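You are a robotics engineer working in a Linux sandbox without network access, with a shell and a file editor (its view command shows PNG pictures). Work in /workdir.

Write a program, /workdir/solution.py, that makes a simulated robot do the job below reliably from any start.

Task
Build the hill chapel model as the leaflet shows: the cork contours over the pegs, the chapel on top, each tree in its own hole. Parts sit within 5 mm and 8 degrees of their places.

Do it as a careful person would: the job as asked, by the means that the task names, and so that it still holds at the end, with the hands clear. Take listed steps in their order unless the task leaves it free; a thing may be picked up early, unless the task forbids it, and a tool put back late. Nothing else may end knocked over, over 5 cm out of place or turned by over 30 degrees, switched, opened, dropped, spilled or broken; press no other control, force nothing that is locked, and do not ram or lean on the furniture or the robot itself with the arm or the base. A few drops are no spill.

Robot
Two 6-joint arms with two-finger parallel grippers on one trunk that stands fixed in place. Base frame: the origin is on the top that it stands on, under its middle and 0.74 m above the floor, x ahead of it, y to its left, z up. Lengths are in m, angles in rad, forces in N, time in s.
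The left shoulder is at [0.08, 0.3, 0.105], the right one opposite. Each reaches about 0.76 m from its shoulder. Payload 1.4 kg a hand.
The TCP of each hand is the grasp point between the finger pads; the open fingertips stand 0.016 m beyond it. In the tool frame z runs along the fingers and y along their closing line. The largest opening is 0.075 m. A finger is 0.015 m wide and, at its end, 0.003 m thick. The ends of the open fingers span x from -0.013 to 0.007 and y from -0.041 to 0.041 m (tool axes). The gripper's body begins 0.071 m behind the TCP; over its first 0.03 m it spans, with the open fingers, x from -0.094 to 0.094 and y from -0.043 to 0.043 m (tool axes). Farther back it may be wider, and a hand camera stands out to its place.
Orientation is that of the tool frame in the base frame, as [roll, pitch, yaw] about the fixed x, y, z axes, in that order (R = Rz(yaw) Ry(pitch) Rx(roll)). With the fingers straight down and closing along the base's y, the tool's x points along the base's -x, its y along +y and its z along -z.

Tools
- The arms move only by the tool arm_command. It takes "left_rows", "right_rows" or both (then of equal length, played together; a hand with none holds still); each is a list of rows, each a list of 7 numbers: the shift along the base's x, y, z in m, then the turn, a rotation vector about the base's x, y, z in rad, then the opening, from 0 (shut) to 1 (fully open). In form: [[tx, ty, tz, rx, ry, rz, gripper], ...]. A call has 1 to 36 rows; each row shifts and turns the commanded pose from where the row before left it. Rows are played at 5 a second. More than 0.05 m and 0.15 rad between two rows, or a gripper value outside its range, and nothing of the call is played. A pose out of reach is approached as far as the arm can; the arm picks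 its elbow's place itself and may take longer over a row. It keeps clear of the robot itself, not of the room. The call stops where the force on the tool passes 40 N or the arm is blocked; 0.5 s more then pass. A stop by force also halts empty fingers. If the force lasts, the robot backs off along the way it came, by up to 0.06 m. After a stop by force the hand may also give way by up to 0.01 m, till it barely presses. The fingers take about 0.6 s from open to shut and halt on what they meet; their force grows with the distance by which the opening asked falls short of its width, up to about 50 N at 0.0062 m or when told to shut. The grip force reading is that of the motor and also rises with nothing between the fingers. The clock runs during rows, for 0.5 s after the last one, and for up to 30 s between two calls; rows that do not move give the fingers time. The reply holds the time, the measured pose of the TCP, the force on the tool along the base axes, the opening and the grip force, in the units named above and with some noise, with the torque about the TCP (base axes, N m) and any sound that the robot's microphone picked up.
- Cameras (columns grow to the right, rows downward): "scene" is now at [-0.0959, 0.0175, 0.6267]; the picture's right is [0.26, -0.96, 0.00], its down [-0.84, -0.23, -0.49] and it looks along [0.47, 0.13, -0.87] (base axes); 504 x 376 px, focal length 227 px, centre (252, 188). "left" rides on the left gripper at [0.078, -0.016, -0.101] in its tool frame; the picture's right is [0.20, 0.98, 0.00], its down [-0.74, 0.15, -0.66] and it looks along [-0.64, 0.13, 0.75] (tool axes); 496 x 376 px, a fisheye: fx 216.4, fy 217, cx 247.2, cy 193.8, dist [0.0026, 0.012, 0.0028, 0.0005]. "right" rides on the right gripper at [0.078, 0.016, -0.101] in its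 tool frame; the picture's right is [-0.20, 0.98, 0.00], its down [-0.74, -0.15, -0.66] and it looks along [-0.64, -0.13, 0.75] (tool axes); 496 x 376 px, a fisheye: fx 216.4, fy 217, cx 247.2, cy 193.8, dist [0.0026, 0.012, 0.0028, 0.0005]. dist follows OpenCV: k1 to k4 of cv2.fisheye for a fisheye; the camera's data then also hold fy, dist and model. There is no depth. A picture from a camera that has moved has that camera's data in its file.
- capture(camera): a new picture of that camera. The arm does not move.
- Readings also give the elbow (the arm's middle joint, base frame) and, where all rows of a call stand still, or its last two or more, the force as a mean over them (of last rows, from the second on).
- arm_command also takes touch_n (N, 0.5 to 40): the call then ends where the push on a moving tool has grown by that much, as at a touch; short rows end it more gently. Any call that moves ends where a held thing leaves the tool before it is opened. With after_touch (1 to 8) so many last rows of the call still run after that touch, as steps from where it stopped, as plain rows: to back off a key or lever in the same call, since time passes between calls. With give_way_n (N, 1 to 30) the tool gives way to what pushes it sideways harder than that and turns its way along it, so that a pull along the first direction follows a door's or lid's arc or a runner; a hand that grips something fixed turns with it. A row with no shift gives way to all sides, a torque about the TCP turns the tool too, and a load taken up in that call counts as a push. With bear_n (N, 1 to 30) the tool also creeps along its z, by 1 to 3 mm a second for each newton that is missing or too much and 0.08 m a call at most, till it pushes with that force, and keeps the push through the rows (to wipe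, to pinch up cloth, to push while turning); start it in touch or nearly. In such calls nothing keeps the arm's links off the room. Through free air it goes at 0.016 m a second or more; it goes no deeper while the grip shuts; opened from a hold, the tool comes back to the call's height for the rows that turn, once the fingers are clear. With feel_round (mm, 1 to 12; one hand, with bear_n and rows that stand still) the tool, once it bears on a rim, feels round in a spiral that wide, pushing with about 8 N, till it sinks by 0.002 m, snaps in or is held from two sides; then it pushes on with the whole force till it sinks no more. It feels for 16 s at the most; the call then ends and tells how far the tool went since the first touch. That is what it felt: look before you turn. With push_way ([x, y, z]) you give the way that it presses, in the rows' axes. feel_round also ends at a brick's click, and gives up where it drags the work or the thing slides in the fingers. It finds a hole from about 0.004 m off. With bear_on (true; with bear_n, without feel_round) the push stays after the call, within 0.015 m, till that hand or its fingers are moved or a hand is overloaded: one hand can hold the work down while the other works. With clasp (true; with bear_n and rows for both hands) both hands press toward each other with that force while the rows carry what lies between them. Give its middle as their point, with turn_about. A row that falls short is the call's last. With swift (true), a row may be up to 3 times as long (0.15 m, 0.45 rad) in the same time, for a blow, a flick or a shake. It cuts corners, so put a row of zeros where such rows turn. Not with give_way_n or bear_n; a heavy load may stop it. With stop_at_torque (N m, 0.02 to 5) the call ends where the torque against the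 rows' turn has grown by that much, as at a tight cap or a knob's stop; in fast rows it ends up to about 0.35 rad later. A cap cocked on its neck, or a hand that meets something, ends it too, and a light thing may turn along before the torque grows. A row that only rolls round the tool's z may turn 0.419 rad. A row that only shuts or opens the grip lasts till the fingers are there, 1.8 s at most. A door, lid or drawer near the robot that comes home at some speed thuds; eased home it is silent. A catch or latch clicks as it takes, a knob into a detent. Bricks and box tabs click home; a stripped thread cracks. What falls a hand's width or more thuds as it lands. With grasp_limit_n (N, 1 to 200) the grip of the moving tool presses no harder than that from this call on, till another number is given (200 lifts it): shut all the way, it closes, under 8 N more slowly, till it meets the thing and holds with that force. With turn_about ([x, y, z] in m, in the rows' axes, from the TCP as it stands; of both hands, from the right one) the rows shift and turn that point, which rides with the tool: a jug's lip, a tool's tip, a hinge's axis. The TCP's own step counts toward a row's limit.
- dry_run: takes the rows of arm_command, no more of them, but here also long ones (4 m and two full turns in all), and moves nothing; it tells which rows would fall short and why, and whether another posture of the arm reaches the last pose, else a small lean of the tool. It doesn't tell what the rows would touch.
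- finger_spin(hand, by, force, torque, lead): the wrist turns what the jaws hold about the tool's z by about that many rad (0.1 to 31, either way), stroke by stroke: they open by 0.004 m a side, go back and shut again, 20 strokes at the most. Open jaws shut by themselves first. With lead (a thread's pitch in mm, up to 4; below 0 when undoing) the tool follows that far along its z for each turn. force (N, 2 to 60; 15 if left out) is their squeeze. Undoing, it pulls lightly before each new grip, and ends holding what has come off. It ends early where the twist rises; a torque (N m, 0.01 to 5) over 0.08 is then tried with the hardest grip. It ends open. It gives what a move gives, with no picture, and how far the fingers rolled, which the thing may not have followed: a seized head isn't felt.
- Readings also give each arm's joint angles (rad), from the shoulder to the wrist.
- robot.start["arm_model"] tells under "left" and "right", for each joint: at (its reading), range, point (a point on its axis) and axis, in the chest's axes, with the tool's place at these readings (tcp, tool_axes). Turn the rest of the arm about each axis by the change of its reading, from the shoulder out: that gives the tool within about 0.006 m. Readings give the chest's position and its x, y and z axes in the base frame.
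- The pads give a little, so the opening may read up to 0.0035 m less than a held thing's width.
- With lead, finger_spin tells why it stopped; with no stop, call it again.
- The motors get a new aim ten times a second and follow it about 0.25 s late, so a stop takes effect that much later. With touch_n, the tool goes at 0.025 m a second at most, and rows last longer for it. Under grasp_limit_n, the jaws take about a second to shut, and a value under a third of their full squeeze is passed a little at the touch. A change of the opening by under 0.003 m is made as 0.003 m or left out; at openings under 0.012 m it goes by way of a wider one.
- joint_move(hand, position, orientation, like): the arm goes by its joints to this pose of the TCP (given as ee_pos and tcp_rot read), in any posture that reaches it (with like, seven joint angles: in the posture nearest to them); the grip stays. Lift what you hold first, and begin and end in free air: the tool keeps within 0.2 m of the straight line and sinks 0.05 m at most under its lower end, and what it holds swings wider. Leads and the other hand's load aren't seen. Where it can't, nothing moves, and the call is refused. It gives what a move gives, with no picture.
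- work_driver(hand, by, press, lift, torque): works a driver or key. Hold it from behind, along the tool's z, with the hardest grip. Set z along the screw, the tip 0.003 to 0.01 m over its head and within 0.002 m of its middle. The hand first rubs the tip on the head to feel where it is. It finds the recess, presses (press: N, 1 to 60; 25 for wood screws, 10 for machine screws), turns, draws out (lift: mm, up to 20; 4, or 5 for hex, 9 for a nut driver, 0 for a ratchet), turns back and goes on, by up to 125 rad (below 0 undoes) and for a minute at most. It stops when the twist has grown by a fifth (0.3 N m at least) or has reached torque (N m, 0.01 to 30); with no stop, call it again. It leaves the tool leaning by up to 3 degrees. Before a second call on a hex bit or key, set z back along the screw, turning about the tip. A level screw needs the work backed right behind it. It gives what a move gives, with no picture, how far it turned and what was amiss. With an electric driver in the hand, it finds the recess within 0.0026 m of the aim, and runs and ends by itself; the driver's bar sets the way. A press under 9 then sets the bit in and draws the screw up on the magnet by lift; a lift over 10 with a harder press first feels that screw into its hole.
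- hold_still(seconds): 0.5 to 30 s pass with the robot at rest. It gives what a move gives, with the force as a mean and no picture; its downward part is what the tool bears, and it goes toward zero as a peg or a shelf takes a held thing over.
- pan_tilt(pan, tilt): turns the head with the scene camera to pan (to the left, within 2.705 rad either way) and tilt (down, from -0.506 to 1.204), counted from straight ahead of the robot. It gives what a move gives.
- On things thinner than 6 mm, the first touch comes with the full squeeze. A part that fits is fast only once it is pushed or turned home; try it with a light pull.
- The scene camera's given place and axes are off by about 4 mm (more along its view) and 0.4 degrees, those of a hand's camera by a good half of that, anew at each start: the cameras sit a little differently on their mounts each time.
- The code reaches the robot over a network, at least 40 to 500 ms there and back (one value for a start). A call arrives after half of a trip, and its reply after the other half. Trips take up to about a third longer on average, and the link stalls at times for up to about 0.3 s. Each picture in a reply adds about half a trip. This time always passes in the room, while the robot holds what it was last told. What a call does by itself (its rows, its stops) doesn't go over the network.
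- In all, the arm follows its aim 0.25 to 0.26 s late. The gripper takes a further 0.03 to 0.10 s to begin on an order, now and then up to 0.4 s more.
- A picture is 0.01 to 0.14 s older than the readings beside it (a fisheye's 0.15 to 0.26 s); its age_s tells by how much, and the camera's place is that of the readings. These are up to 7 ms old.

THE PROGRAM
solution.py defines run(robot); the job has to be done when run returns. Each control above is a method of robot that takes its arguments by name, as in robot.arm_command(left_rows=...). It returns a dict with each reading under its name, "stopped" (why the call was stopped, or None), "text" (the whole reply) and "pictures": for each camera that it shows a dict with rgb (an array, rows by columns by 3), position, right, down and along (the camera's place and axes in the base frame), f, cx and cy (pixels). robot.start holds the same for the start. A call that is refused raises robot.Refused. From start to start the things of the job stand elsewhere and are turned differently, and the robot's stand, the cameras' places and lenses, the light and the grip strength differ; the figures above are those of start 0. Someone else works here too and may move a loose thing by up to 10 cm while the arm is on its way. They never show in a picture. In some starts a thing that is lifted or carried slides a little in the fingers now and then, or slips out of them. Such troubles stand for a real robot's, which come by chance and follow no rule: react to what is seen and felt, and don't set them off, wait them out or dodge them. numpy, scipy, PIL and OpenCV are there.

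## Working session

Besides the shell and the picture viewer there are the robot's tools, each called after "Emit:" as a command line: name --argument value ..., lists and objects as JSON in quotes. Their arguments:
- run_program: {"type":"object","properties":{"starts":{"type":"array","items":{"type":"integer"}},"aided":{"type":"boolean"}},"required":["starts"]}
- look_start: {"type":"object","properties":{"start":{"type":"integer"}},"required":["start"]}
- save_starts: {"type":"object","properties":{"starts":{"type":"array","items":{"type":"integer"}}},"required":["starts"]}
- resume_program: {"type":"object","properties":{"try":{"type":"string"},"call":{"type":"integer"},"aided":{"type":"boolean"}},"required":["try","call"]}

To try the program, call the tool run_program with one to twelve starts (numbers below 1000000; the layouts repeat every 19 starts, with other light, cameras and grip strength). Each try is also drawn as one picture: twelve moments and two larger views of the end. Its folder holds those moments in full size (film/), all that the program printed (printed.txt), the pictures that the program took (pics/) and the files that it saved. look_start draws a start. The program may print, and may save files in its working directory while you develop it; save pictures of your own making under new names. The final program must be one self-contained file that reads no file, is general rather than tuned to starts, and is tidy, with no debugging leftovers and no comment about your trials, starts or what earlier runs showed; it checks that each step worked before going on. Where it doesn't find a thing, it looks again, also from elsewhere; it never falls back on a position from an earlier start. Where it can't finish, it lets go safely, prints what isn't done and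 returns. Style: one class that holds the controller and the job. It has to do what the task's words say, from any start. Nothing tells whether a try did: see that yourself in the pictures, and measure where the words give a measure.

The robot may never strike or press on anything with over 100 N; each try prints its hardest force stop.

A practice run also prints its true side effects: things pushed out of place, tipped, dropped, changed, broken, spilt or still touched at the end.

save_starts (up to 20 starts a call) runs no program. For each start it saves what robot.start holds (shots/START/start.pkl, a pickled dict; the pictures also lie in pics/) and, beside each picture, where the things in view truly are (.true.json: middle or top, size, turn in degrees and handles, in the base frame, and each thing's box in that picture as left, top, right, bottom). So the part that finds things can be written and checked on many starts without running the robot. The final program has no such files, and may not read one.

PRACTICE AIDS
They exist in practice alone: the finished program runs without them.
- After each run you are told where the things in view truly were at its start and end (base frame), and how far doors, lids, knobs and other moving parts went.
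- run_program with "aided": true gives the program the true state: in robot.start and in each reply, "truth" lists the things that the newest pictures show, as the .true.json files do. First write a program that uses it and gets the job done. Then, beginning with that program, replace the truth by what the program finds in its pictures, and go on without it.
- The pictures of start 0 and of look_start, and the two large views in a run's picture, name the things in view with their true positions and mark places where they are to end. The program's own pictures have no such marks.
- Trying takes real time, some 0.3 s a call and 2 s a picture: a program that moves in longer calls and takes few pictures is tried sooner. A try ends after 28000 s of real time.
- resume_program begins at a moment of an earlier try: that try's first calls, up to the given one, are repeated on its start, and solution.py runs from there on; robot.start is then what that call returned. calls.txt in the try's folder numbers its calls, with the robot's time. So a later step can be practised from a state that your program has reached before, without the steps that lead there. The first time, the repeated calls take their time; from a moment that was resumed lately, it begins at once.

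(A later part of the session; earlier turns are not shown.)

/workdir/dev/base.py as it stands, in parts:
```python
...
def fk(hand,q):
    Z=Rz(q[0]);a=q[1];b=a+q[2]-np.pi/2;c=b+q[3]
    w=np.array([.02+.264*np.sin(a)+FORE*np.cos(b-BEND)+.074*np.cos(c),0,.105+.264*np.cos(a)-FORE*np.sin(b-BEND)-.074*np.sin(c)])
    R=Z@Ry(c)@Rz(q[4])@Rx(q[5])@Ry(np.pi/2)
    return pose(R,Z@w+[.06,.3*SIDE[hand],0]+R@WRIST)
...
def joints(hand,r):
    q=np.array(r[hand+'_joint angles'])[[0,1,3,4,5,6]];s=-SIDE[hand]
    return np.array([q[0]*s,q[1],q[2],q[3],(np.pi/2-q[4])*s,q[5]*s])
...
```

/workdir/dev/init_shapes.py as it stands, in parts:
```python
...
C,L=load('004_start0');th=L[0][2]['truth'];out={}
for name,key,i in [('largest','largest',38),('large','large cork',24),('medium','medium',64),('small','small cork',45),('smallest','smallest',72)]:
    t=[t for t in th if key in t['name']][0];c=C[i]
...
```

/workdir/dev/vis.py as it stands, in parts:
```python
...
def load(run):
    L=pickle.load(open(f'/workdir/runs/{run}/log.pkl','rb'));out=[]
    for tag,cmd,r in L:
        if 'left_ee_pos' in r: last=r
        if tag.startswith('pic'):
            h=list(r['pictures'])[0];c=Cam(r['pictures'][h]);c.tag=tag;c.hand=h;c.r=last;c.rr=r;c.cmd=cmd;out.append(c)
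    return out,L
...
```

View /workdir/v/c02.png

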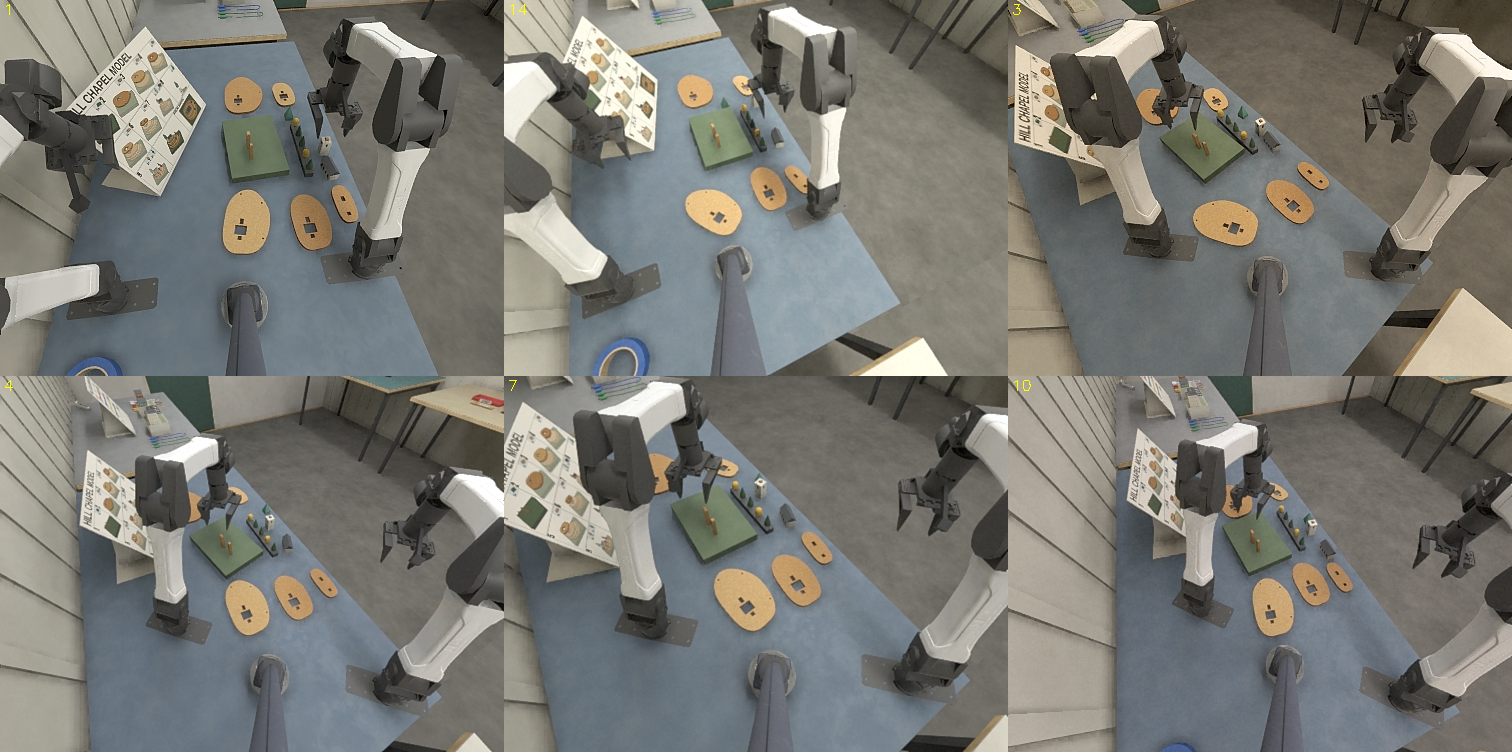

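```bash
mkdir -p /workdir/src; cd /workdir/src; cat > a_geom.py <<'E'
"""Build the hill chapel model: contours over the pegs, the chapel on top, trees in their holes.

The edges of modelled shapes are matched in every picture, and one Kalman filter turns them into the
poses of all things and the errors of the arms and cameras. Each part is then planned, picked, lined
up by sight, pushed home and checked. Lengths are in m, angles in rad; poses are 4 x 4 matrices.
"""
from itertools import product
from types import SimpleNamespace as Record

import cv2
import numpy as np
from scipy.spatial import ConvexHull
from scipy.spatial.transform import Rotation

# ---------------------------------------------------------------------------------- rigid motions

X, Y, Z = np.eye(3)
norm = np.linalg.norm


def pose(rotation=np.eye(3), position=(0, 0, 0)):
    T = np.zeros(np.broadcast_shapes(np.shape(rotation)[:-2], np.shape(position)[:-1]) + (4, 4))
    T[..., :3, :3], T[..., :3, 3], T[..., 3, 3] = rotation, position, 1
    return T


def shift(x=0.0, y=0.0, z=0.0):
    return pose(position=np.stack(np.broadcast_arrays(x, y, z), -1))


def skew(v):
    return np.cross(np.eye(3), v)


def spin(axis, angle):
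    """Turn(s) about a unit axis through the origin."""
    angle, K = np.asarray(angle, float)[..., None, None], skew(axis)
    return pose(np.eye(3) + np.sin(angle) * K + (1 - np.cos(angle)) * (K @ K))


def inverse(T):
    back = np.swapaxes(T[..., :3, :3], -1, -2)
    return pose(back, -(back @ T[..., :3, 3:])[..., 0])


def apply(T, points):
    return points @ np.swapaxes(T[..., :3, :3], -1, -2) + T[..., None, :3, 3]


def nudged(T, step):
    """T shifted by step[:3] and turned about its own origin by the rotation vector step[3:6]."""
    return pose(cv2.Rodrigues(np.asarray(step[3:6], float))[0] @ T[:3, :3], T[:3, 3] + step[:3])


def between(A, B):
    """The step with which nudged takes A to B."""
    return np.r_[B[:3, 3] - A[:3, 3], Rotation.from_matrix(B[:3, :3] @ A[:3, :3].T).as_rotvec()]


def lever(axes, point):
    """Turns a step along the given axes about a point into a twist about the base's origin."""
    return np.block([[axes, skew(point) @ axes], [np.zeros((3, 3)), axes]])


# ------------------------------------------------------------------------------------------- arms

SIDES = {"left": 1, "right": -1}
JOINTS = [((0, 0, 0), Z), ((0.02, 0, 0.105), Y), ((0, 0, 0.264), Y), ((0.245, 0, 0.06), Y),
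          ((0.074, 0, 0), Z), ((0, 0, 0), X)]
FLANGE = spin(Y, np.pi / 2) @ shift(0.044, 0, 0.1663)
LOWEST = np.array([-1.9, -0.35, 0.45, -1.52, -1.52, -2.04])
HIGHEST = np.array([1.9, 2.04, 3.04, 1.52, 1.52, 2.04])
MASSES = [(1, (0, 0, 0.132), 1.47), (2, (0.12, 0, 0.03), 0.98), (3, (0, 0, 0), 0.47),
          (4, (0, 0, 0), 0.4), (6, (-0.04, 0, -0.09), 0.7)]
FINGERS_DOWN = pose(np.diag([-1.0, 1.0, -1.0]))
FULL_OPENING = 0.075


def links(q):
    """Poses of the six links and of the tool in the frame of the arm's foot."""
    T, frames = np.eye(4), []
    for (offset, axis), angle in zip(JOINTS, np.moveaxis(q - [0, 0, np.pi / 2, 0, 0, 0], -1, 0)):
        T = T @ shift(*offset) @ spin(axis, angle)
        frames.append(T)
    return np.stack(frames + [T @ FLANGE], -3)


def joint_angles(T):
    """Joint angles for tool poses in the foot's frame; too far a pose gives too straight an elbow."""
    wrist = T @ inverse(FLANGE)
    x, y, z = np.moveaxis(wrist[..., :3, 3], -1, 0)
    yaw = np.arctan2(y, x)
    M = spin(Z, -yaw) @ wrist
    pitch = np.arctan2(-M[..., 2, 0], M[..., 0, 0])
    out, up = np.hypot(x, y) - 0.02 - 0.074 * np.cos(pitch), z - 0.105 + 0.074 * np.sin(pitch)
    upper, fore, kink = 0.264, np.hypot(0.245, 0.06), np.arctan2(0.06, 0.245)
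    bend = np.arccos(np.clip((out ** 2 + up ** 2 - upper ** 2 - fore ** 2) / (2 * upper * fore), -1, 1))
    shoulder = np.arctan2(out, up) - np.arctan2(fore * np.sin(bend), upper + fore * np.cos(bend))
    elbow = bend + kink
    return np.stack([yaw, shoulder, elbow, pitch - shoulder - elbow + np.pi / 2,
                     np.arcsin(np.clip(M[..., 1, 0], -1, 1)), np.arctan2(-M[..., 1, 2], M[..., 1, 1])], -1)


def leeway(q):
    """How far the joint nearest to its limit is from it."""
    return np.minimum(q - LOWEST, HIGHEST - q).min(-1)


def joint_twists(frames):
    axes = np.array([T[:3, :3] @ axis for T, (_, axis) in zip(frames, JOINTS)])
    return np.hstack([np.cross(frames[:6, :3, 3], axes), axes]).T


def gravity_torques(q):
    frames = links(q)
    twists, torques = joint_twists(frames), np.zeros(6)
    for link, centre, mass in MASSES:
        rise = twists[2] + np.cross(twists[3:].T, apply(frames[link], np.array([centre])))[:, 2]
        torques[:link + 1] += 9.81 * mass * rise[:link + 1]
    return torques


# ----------------------------------------------------------------------------------------- shapes

# Colours of upward faces beside the table's: ln(red / green), ln(blue / green), ln(green).
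COLOURS = {"table": (0, 0, 0), "felt": (-0.01, -0.36, 0), "wood": (0.37, -0.62, 0.15),
           "cork": (0.37, -0.54, 0.35), "white": (0.14, -0.19, 0.6), "stone": (0.13, -0.17, 0.1),
           "slate": (0.1, -0.1, -0.25), "copper": (-0.28, -0.23, 0.1), "spruce": (-0.18, -0.42, -0.35),
           "birch": (0.33, -1.05, 0.25), "bark": (0.3, -0.4, -0.4), "dark": (0.1, -0.12, -0.45),
           "paper": (0.14, -0.17, 0.85)}


def oblong(width, depth, z, x=0.0, y=0.0):
    return np.array([(-1, -1, 0), (1, -1, 0), (1, 1, 0), (-1, 1, 0)]) * (width / 2, depth / 2, 0) + (x, y, z)


def circle(radius, z, x=0.0, y=0.0, corners=16):
    angles = np.linspace(0, 2 * np.pi, corners, endpoint=False)
    return np.c_[x + radius * np.cos(angles), y + radius * np.sin(angles), np.full(corners, z)]


def along(starts, ends, counts):
    """So many evenly spread points on each segment, and the segment of each."""
    segment = np.repeat(np.arange(len(starts)), counts)
    share = (np.arange(len(segment)) - np.repeat(np.cumsum(counts) - counts, counts) + 0.5) / counts[segment]
    return starts[segment] + (ends - starts)[segment] * share[:, None], segment


def loft(rings, colour="dark", holes=(), smooth=False):
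    """A convex piece that is spanned by rings of corners, less its holes."""
    rings = np.array(rings, float)
    corners = rings.reshape(-1, 3)
    planes = ConvexHull(corners).equations
    planes = planes[np.unique(planes.round(5), axis=0, return_index=True)[1]]
    starts, ends = [corners], [np.roll(rings, -1, 1).reshape(-1, 3)]
    if rings.shape[1] == 4:
        starts.append(rings[:-1].reshape(-1, 3))
        ends.append(rings[1:].reshape(-1, 3))
    middle = (corners.min(0) + corners.max(0)) / 2
    return Record(rings=rings, planes=planes, walls=planes[abs(planes[:, 2]) < 0.9], colour=colour,
                  holes=holes, smooth=smooth, starts=np.vstack(starts), ends=np.vstack(ends),
                  middle=middle, radius=norm(corners - middle, axis=1).max())


def box(xs, ys, zs, colour="dark"):
    return loft([oblong(np.ptp(xs), np.ptp(ys), z, np.mean(xs), np.mean(ys)) for z in zs], colour)


def peg(width, depth, bottom, top, x=0.0, taper=0.0028):
    return loft([oblong(width, depth, bottom, x), oblong(width, depth, top - taper, x),
                 oblong(width - 0.0032, depth - 0.0032, top, x)], "wood")


def shape(*pieces, slack=0.00025):
    """A rigid set of pieces. slack: how far its true edges may lie from these; None: don't match them."""
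    corners = np.vstack([piece.rings.reshape(-1, 3) for piece in pieces])
    middle = (corners.min(0) + corners.max(0)) / 2
    radius = norm(corners - middle, axis=1).max()
    edged = [part for piece in pieces for part in (piece, *piece.holes)]
    starts, ends = np.vstack([p.starts for p in edged]), np.vstack([p.ends for p in edged])
    counts = norm(ends - starts, axis=1) // np.clip(radius / 12, 0.004, 0.012)
    dots = np.vstack([corners, along(starts, ends, counts.astype(int))[0]])
    return Record(pieces=pieces, corners=corners, dots=dots, middle=middle, radius=radius, slack=slack)


LAYER, BOARD_TOP, PEG_TOP = 0.01, 0.03, 0.092
SQUARE_PEG, WIDE_PEG, WINDOW = -0.0225, 0.0255, (0.027, 0.032)
TREE_HOLES = {"largest": [("spruce", 0.139, -0.0248), ("birch", 0.0486, -0.0857)],
              "large": [("spruce", 0.1124, 0.0126), ("spruce", 0.0881, -0.0502), ("birch", -0.0183, -0.0614)]}
RACK_ROW = {"spruce 1": -0.094, "birch 1": -0.047, "spruce 2": 0.0, "spruce 3": 0.047, "birch 2": 0.094}
# Each outline is an ellipse (middle, size) whose radius is scaled by a Fourier series (in 1/1000).
OUTLINES = {
    "largest": ((0.04, -0.02), (0.221, 0.148), (1011.6, -21.4, 26.5, -4.2, 1.5, 26, 37.2, -8.8, 0.9, 20.8, -10.1, 0, 1.8)),
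    "large": ((0.033, -0.013), (0.193, 0.124), (1023.1, -36, 16.9, -2.1, 2.2, 19.3, 29.8, -22.7, -1.2, 18.3, -8.4, -1.2, 1.3)),
    "medium": ((0.023, -0.007), (0.165, 0.1), (1033.5, -17.7, 0.9, -2.2, 0.7, 14.7, 22.9, -35.4, -0.9, 14.3, -6.2, -0.4, 0.4)),
    "small": ((0.016, -0.003), (0.14, 0.078), (1053, -6.6, 0.6, -0.6, 0.1, 10.2, 15.5, -47, 0.1, 10.2, -4.5, 0.3, 0.3)),
    "smallest": ((0.013, 0.0), (0.12, 0.054), (1053.4, -25.4, 0.7, 1.3, 0.3, 2.8, 7.8, -56.4, -0.4, 8.7, -2.8, -0.2, 0.4))}


def contour_shape(name):
    middle, size, series = OUTLINES[name]
    angles = np.linspace(0, 2 * np.pi, 48, endpoint=False)
    waves = [np.ones(48)] + [wave(k * angles) for k in range(1, 7) for wave in (np.cos, np.sin)]
    outline = middle + np.c_[np.cos(angles), np.sin(angles)] * size * (np.dot(series, waves) / 2000)[:, None]
    cuts = [(0.0108, 0.0108, SQUARE_PEG), (0.0168, 0.0108, WIDE_PEG)] + [(*WINDOW, 0)] * (name != "smallest")
    holes = [loft([oblong(width, depth, z, x) for z in (0, LAYER)]) for width, depth, x in cuts]
    holes += [loft([circle(0.0028, z, x, y, 10) for z in (0, LAYER)]) for _, x, y in TREE_HOLES.get(name, [])]
    return shape(loft([np.c_[outline, np.full(48, z)] for z in (0, LAYER)], "cork", holes))


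def tree_shape(kind, heights, radii):
    """Heights and radii of the crown in mm."""
    crown = [circle(radius / 1000, z / 1000) for z, radius in zip(heights, radii)]
    trunk = [circle(0.0025, z) for z in (0, heights[0] / 2000, heights[0] / 1000 + 0.001)]
    return shape(loft(crown, kind, smooth=True), loft(trunk, "bark", smooth=True))


def finger_shape(side):
    """Sections in mm: z, x of the back, x of the front, thickness."""
    sections = [(16, -4, 6, 2.9), (8, -11.8, 6.7, 3.9), (-2, -19.9, 6.6, 5.7), (-12, -26.3, 6.7, 7.4),
                (-24, -37, 6.8, 12.2), (-36, -52, 6.7, 17.4), (-48, -75, 7, 26), (-60, -94, 7, 26)]
    rings = np.array([[(back, 0, z), (front, 0, z), (front, side * thick, z), (back, side * thick * 0.8, z)]
                      for z, back, front, thick in sections]) / 1000
    return shape(loft(rings[:4]), loft(rings[3:6]), loft(rings[5:]), slack=0.0008)


def hand_shape(side):
    camera = (-0.016 * side - 0.017, -0.016 * side + 0.017)
    return shape(box((-0.094, 0.008), (-0.052, 0.052), (-0.1, -0.06)),
                 box((-0.08, -0.008), (-0.036, 0.036), (-0.2, -0.1)),
                 box((0.071, 0.106), camera, (-0.131, -0.096)), box((-0.01, 0.08), camera, (-0.145, -0.118)), slack=None)


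SHAPES = {name: contour_shape(name) for name in OUTLINES}
SHAPES.update(
    baseboard=shape(loft([oblong(0.25, 0.176, z, 0.0378, -0.0182) for z in (0, BOARD_TOP)], "felt"),
                    peg(0.01, 0.01, BOARD_TOP, PEG_TOP, SQUARE_PEG), peg(0.016, 0.01, BOARD_TOP, PEG_TOP, WIDE_PEG)),
    nave=shape(loft([oblong(0.065, 0.034, z) for z in (0, 0.026)], "stone"),
               loft([oblong(0.065, 0.034, 0.026), oblong(0.065, 0.0001, 0.044)], "slate")),
    tower=shape(loft([oblong(0.028, 0.028, z) for z in (0, 0.058)], "white"), peg(0.01, 0.01, 0.058, 0.066, taper=0.0015)),
    spire=shape(loft([oblong(0.028, 0.028, 0), oblong(0.028, 0.028, 0.0109), oblong(0.0017, 0.0017, 0.05)], "copper")),
    spruce=tree_shape("spruce", (24.1, 25.7, 28.5, 32.9, 39.3, 46.1, 52, 58, 64), (4, 9.8, 10, 10, 8, 6.2, 4.7, 2.8, 0.7)),
    birch=tree_shape("birch", (21.8, 23.5, 27.4, 33.6, 39.8, 44.4, 48, 50), (3.9, 9.2, 10.6, 11.1, 11, 9.3, 7, 3.4)),
    rack=shape(box((-0.1104, 0.1104), (-0.013, 0.013), (0, 0.02))),
    leaflet=shape(loft([oblong(0.424, 0.19, 0, 0, -0.003), oblong(0.424, 0.002, 0.265, 0, 0.052)], "paper"), slack=0.004))
STOCKED_RACK = shape(*SHAPES["rack"].pieces, *[loft(crown.rings + (x, 0, 0.004), crown.colour, smooth=True)
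                                               for name, x in RACK_ROW.items()
                                               for crown in SHAPES[name.split()[0]].pieces[:1]], slack=0.0005)
FINGERS = {side: finger_shape(side) for side in (1, -1)}
HANDS = {side: hand_shape(side) for side in (1, -1)}
LINK_SHAPES = [shape(box((-0.042, 0.058), (-0.045, 0.045), (0, 0.14)), slack=None),
               shape(box((-0.035, 0.035), (-0.04, 0.04), (0, 0.2)), box((-0.042, 0.042), (-0.052, 0.052), (0.17, 0.31)), slack=None),
               shape(box((0, 0.28), (-0.036, 0.036), (0.02, 0.095)), slack=None),
               shape(box((0, 0.105), (-0.036, 0.036), (-0.04, 0.07)), slack=None)]
STAND = shape(loft([circle(0.042, 0), circle(0.042, 0.02)]), loft([oblong(0.05, 0.05, 0), oblong(0.04, 0.04, 0.55, -0.11)]),
              *[box((0.02, 0.1), (y - 0.1, y + 0.1), (0, 0.006)) for y in (-0.3, 0.3)], slack=None)


def distance(body, points):
    """A lower bound of how far points in a shape's frame lie outside it."""
    nearest = np.full(points.shape[:-1], np.inf)
    for piece in body.pieces:
        outside = (points @ piece.planes[:, :3].T + piece.planes[:, 3]).max(-1)
        for hole in piece.holes:
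            outside = np.maximum(outside, -(points @ hole.walls[:, :3].T + hole.walls[:, 3]).max(-1))
        nearest = np.minimum(nearest, outside)
    return nearest


def gap(a, poses_a, b, poses_b, enough):
    """The gap between two shapes for each pair of their poses, up to enough."""
    relative = inverse(poses_b) @ poses_a
    gaps = np.full(len(relative), enough)
    near = np.flatnonzero(distance(b, apply(relative, a.middle[None])[:, 0]) < a.radius + enough)
    for one, other, T in ((a, b, relative[near]), (b, a, inverse(relative[near]))) if len(near) else ():
        dots = apply(T, one.dots)
        close = ((dots > other.corners.min(0) - enough) & (dots < other.corners.max(0) + enough)).all(-1)
        np.minimum.at(gaps, near[np.nonzero(close)[0]], distance(other, dots[close]))
    return gaps
E
cat > b_see.py <<'E'


# --------------------------------------------------------------------------------------- pictures

GAMMA = 1.8
CONTRAST = np.array([[0.2, 0.2, 0.2], [0.7, -0.7, 0], [0.4, 0.4, -0.8]])
PAINT = {name: 100 * np.exp(green + np.array([red - 0.11, 0, blue + 0.08])) for name, (red, blue, green) in COLOURS.items()}


def given_pose(data):
    axes = np.array([data["right"], data["down"], data["along"]]).T
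    return pose(Rotation.from_matrix(axes).as_matrix(), data["position"])


def picture(data):
    """A picture with its lens; T is the camera's pose and blockers are the solids in front of it."""
    rgb = np.asarray(data["rgb"], np.float32)
    return Record(rgb=rgb, light=cv2.GaussianBlur((rgb / 255) ** GAMMA, (0, 0), 0.5), T=given_pose(data),
                  focal=np.array([data["f"], data.get("fy", data["f"])]), centre=np.array([data["cx"], data["cy"]]),
                  fisheye=np.array(data["dist"]) if data.get("model") == "fisheye" else None, blockers=[])


def bulge(pic, angle):
    return np.polyval(np.r_[pic.fisheye[::-1], 1], angle ** 2)


def project(pic, points):
    P = (points - pic.T[:3, 3]) @ pic.T[:3, :3]
    if pic.fisheye is None:
        return P[..., :2] / np.maximum(P[..., 2:], 1e-3) * pic.focal + pic.centre
    radius = np.hypot(P[..., 0], P[..., 1]) + 1e-12
    angle = np.arctan2(radius, P[..., 2])
    return P[..., :2] * (angle * bulge(pic, angle) / radius)[..., None] * pic.focal + pic.centre


def rays(pic, pixels):
    flat = (pixels - pic.centre) / pic.focal
    radius = norm(flat, axis=-1, keepdims=True) + 1e-12
    angle = np.arctan(radius) if pic.fisheye is None else radius
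    for _ in range(0 if pic.fisheye is None else 5):
        angle = radius / bulge(pic, angle)
    return np.concatenate([flat * np.sin(angle) / radius, np.cos(angle)], -1) @ pic.T[:3, :3].T


def in_frame(pic, pixels):
    inside = ((pixels > 3) & (pixels < np.array(pic.rgb.shape[1::-1]) - 4)).all(-1)
    return inside if pic.fisheye is None else inside & (norm(pixels - pic.centre, axis=-1) < 236)


def lookup(image, pixels, how=cv2.INTER_CUBIC):
    return cv2.remap(image, pixels.astype(np.float32), None, how, borderMode=cv2.BORDER_REPLICATE)


def crossing(piece, origin, directions):
    """Where rays enter and leave a convex piece, and through which planes."""
    slopes = directions @ piece.planes[:, :3].T
    slopes[abs(slopes) < 1e-9] = 1e-9
    hits = -(piece.planes[:, :3] @ origin + piece.planes[:, 3]) / slopes
    enter, leave = np.where(slopes < 0, hits, -np.inf), np.where(slopes > 0, hits, np.inf)
    return enter.max(1), leave.min(1), enter.argmax(1), leave.argmin(1)


def cast(solids, eye, directions):
    """Depth and colour of the first solid that each ray meets (infinite and the table's for none)."""
    depth, colour = np.full(len(directions), np.inf), np.tile(PAINT["table"], (len(directions), 1))
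    for solid in solids:
        axes = solid.T[:3, :3]
        origin, local = (eye - solid.T[:3, 3]) @ axes, directions @ axes
        for piece in solid.shape.pieces:
            toward = piece.middle - origin
            ahead = local @ toward
            near = np.flatnonzero((toward @ toward - ahead ** 2 < piece.radius ** 2) & (ahead > -piece.radius))
            if not len(near):
                continue
            enter, leave, face, _ = crossing(piece, origin, local[near])
            shade = 0.55 + 0.45 * np.maximum(piece.planes[face, :3] @ axes[2], 0)
            for hole in piece.holes:
                hit = np.flatnonzero(enter < leave)
                into, out_of = crossing(hole, origin, local[near[hit]])[:2]
                through = (into <= enter[hit] + 1e-5) & (enter[hit] < out_of)
                enter[hit[through]], shade[hit[through]] = out_of[through], 0.4
            first = (enter < leave) & (enter > 0.012) & (enter < depth[near])
            depth[near[first]] = enter[first]
            colour[near[first]] = PAINT[piece.colour] * shade[first, None]
    return depth, colour


def outline_segments(piece, eye):
    """The edges of a piece; of a round one, its silhouette as seen from eye."""
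    if not piece.smooth:
        return piece.starts, piece.ends
    axis = piece.rings.mean(1)
    radii, toward = norm(piece.rings[:, 0] - axis, axis=1), eye - axis[0]
    cosine = (radii + np.gradient(radii, axis[:, 2]) * (eye[2] - axis[:, 2])) / max(np.hypot(*toward[:2]), 1e-6)
    angles = np.arctan2(toward[1], toward[0]) + np.outer((1, -1), np.arccos(np.clip(cosine, -1, 1)))
    rims = axis + radii[:, None] * np.stack([np.cos(angles), np.sin(angles), 0 * angles], -1)
    real = (abs(cosine[:-1]) < 1) | (abs(cosine[1:]) < 1)
    return rims[:, :-1][:, real].reshape(-1, 3), rims[:, 1:][:, real].reshape(-1, 3)


def expected_edges(pic, targets, blockers):
    """Points on the edges that the targets should show, with the change of colour across each."""
    eye, solids, starts, ends, owners = pic.T[:3, 3], targets + blockers, [], [], []
    for number, solid in enumerate(targets):
        local_eye = apply(inverse(solid.T), eye[None])[0]
        for part in [part for piece in solid.shape.pieces for part in (piece, *piece.holes)]:
            a, b = outline_segments(part, local_eye)
            starts.append(apply(solid.T, a))
            ends.append(apply(solid.T, b))
            owners += [number] * len(a)
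    starts, ends = np.vstack(starts), np.vstack(ends)
    lengths = norm(project(pic, starts) - project(pic, ends), axis=1)
    points, segment = along(starts, ends, np.clip(lengths // 3 + (lengths > 1), 0, 60).astype(int))
    pixels, ranges = project(pic, points), norm(points - eye, axis=1)
    keep = np.flatnonzero(in_frame(pic, pixels))
    keep = keep[cast(solids, eye, (points - eye)[keep] / ranges[keep, None])[0] > ranges[keep] - 0.0012]
    points, segment, pixels, ranges = points[keep], segment[keep], pixels[keep], ranges[keep]
    motion = np.stack([project(pic, points + 1e-6 * axis) - pixels for axis in (X, Y, Z)], -1) * 1e6
    across = (motion @ (ends - starts)[segment, :, None])[:, ::-1, 0] * (-1, 1)
    across /= norm(across, axis=1, keepdims=True) + 1e-12
    beside = pixels + np.array([-2, -0.6, 0.6, 2])[:, None, None] * across
    colours = cast(solids, eye, rays(pic, beside.reshape(-1, 2)))[1].reshape(4, -1, 3) @ CONTRAST.T
    before, step, after = np.diff(colours, axis=0)
    strength, owner = norm(step, axis=1), np.array(owners, int)[segment]
    clean = (strength > 7) & (norm(before, axis=1) + norm(after, axis=1) < 0.6 * strength)
    slope = (across[:, None] @ motion)[:, 0]
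    slack = np.array([solid.shape.slack for solid in targets])[owner]
    edges = dict(pixel=pixels, across=across, step=step, strength=strength, owner=owner,
                 twist=np.c_[slope, np.cross(points, slope)], noise=np.hypot(0.35, slack * pic.focal[0] / ranges))
    return Record(**{key: values[clean] for key, values in edges.items()})


def seen_edges(pic, edges, reach):
    """How many pixels across from each expected edge point a like edge lies, and how clear it is."""
    if not len(reach):
        return np.zeros(0), np.zeros(0)
    offsets, row = np.arange(-reach.max() - 1.5, reach.max() + 1.6, 0.5), np.arange(len(reach))
    lines = edges.pixel[:, None] + offsets[:, None] * edges.across[:, None]
    sideways = edges.across[:, None, ::-1] * (1, -1)
    light = np.maximum(sum(lookup(pic.light, lines + k * sideways) for k in (-1, 0, 1)) / 3, 1e-4)
    profile = 255 * light ** (1 / GAMMA) @ CONTRAST.T
    steps, offsets = profile[:, 4:] - profile[:, :-4], offsets[2:-2]
    likeness = (steps @ edges.step[:, :, None])[..., 0] / edges.strength[:, None]
    quality = np.maximum(likeness, 0) ** 2 / (norm(steps, axis=2) + 1e-6)
    away = offsets[1:-1] / reach[:, None]
    peaks = (likeness[:, 1:-1] >= likeness[:, :-2]) & (likeness[:, 1:-1] > likeness[:, 2:]) & (abs(away) <= 1)
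    votes = peaks * np.minimum(quality[:, 1:-1], 0.8 * edges.strength[:, None]) * np.exp(-0.5 * away ** 2)
    best = votes.argmax(1) + 1
    quality = quality[row, best] * (votes.max(1) > 0)
    # Blur is symmetric in linear light, so the edge's place is refined there.
    steps = light[:, 4:] - light[:, :-4]
    rise = (steps @ (steps[row, best] / light[row, best + 2])[:, :, None])[..., 0]
    for _ in range(2):
        uphill = 1 * (rise[row, best + 1] > rise[row, best]) - (rise[row, best - 1] > rise[row, best])
        best = np.clip(best + uphill, 1, len(offsets) - 2)
    a, b, c = rise[row, best - 1], rise[row, best], rise[row, best + 1]
    found = offsets[best] + np.clip(0.25 * (a - c) / np.minimum(a - 2 * b + c, -1e-9), -0.5, 0.5)
    return found, np.minimum(quality / 12, 1) * (quality > np.maximum(2.5, 0.15 * edges.strength))


def robust_step(rows, errors, clarity, noise, reach, prior, start):
    """A Kalman step that ignores outliers. Gives the offset from the prior's mean, the information
    and the errors that remain; start is the offset at which rows and errors were taken."""
    errors, step = errors + rows @ start, start
    for share in np.geomspace(0.5, 0.12, 6):
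        left = errors - rows @ step
        weights = clarity / (1 + (left / np.maximum(1.5 * noise, share * reach)) ** 2) ** 2 / np.maximum(noise, reach / 6) ** 2
        information = rows.T @ (rows * weights[:, None])
        step = np.linalg.solve(np.eye(len(prior)) + prior @ information, prior @ (rows.T @ (weights * errors)))
    return step, information, errors - rows @ step
E
python3 - <<'E'
import time;t=time.time()
exec(open('a_geom.py').read()+open('b_see.py').read());print(time.time()-t)
for k,v in SHAPES.items(): print(k,len(v.dots),v.radius.round(3))
print([len(s.dots) for s in LINK_SHAPES],len(FINGERS[1].dots),len(HANDS[1].dots))
import sys;sys.path.insert(0,'../dev');import base
q=np.array([.3,.5,1.2,1.,.2,-.4]);print(abs(shift(.06,.3)@links(q)[-1]-base.fk('left',q)).max(),joint_angles(links(q)[-1]),gravity_torques(q))
import pickle
for i in (0,1,14,4):
    S=pickle.load(open(f'../shots/{i}/start.pkl','rb'))
    print(i,[base.joints(h,S).round(2) for h in SIDES],[S[h+'_ee_pos'] for h in SIDES])
print(skew([1,2,3])@[4,5,6],np.cross([1,2,3],[4,5,6]))
E
```

```text
0.32257986068725586
largest 236 0.115
large 238 0.1
medium 234 0.085
small 232 0.072
smallest 200 0.061
baseboard 214 0.16
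nave 240 0.043
tower 156 0.038
spire 116 0.032
spruce 192 0.032
birch 224 0.025
rack 116 0.112
leaflet 272 0.267
[168, 228, 144, 164] 295 288
1.6653345369377348e-16 [ 0.3  0.5  1.2  1.   0.2 -0.4] [ 0.     -9.6598 -5.581  -0.5388  0.0846 -0.    ]
0 [array([-0.01,  0.44,  1.31,  1.41, -0.01, -0.01]), array([0.01, 0.44, 1.29, 1.43, 0.01, 0.01])] [[0.3954, 0.2955, 0.1213], [0.397, -0.2953, 0.1246]]
1 [array([-0.01, -0.37,  1.95,  1.07, -0.  , -0.01]), array([0.01, 0.44, 1.28, 1.43, 0.01, 0.01])] [[0.3054, 0.2964, 0.1783], [0.3968, -0.2954, 0.1244]]
14 [array([-0.21,  0.43,  1.29,  1.42, -0.01, -0.2 ]), array([0.01, 0.44, 1.28, 1.43, 0.01, 0.01])] [[0.3871, 0.2208, 0.1275], [0.3972, -0.2954, 0.1241]]
4 [array([-0.01,  0.43,  1.32,  1.4 , -0.01, -0.01]), array([0.01, 0.44, 1.28, 1.43, 0.01, 0.01])] [[0.3966, 0.2958, 0.1206], [0.3969, -0.296, 0.1242]]
[-3.  6. -3.] [-3  6 -3]
```

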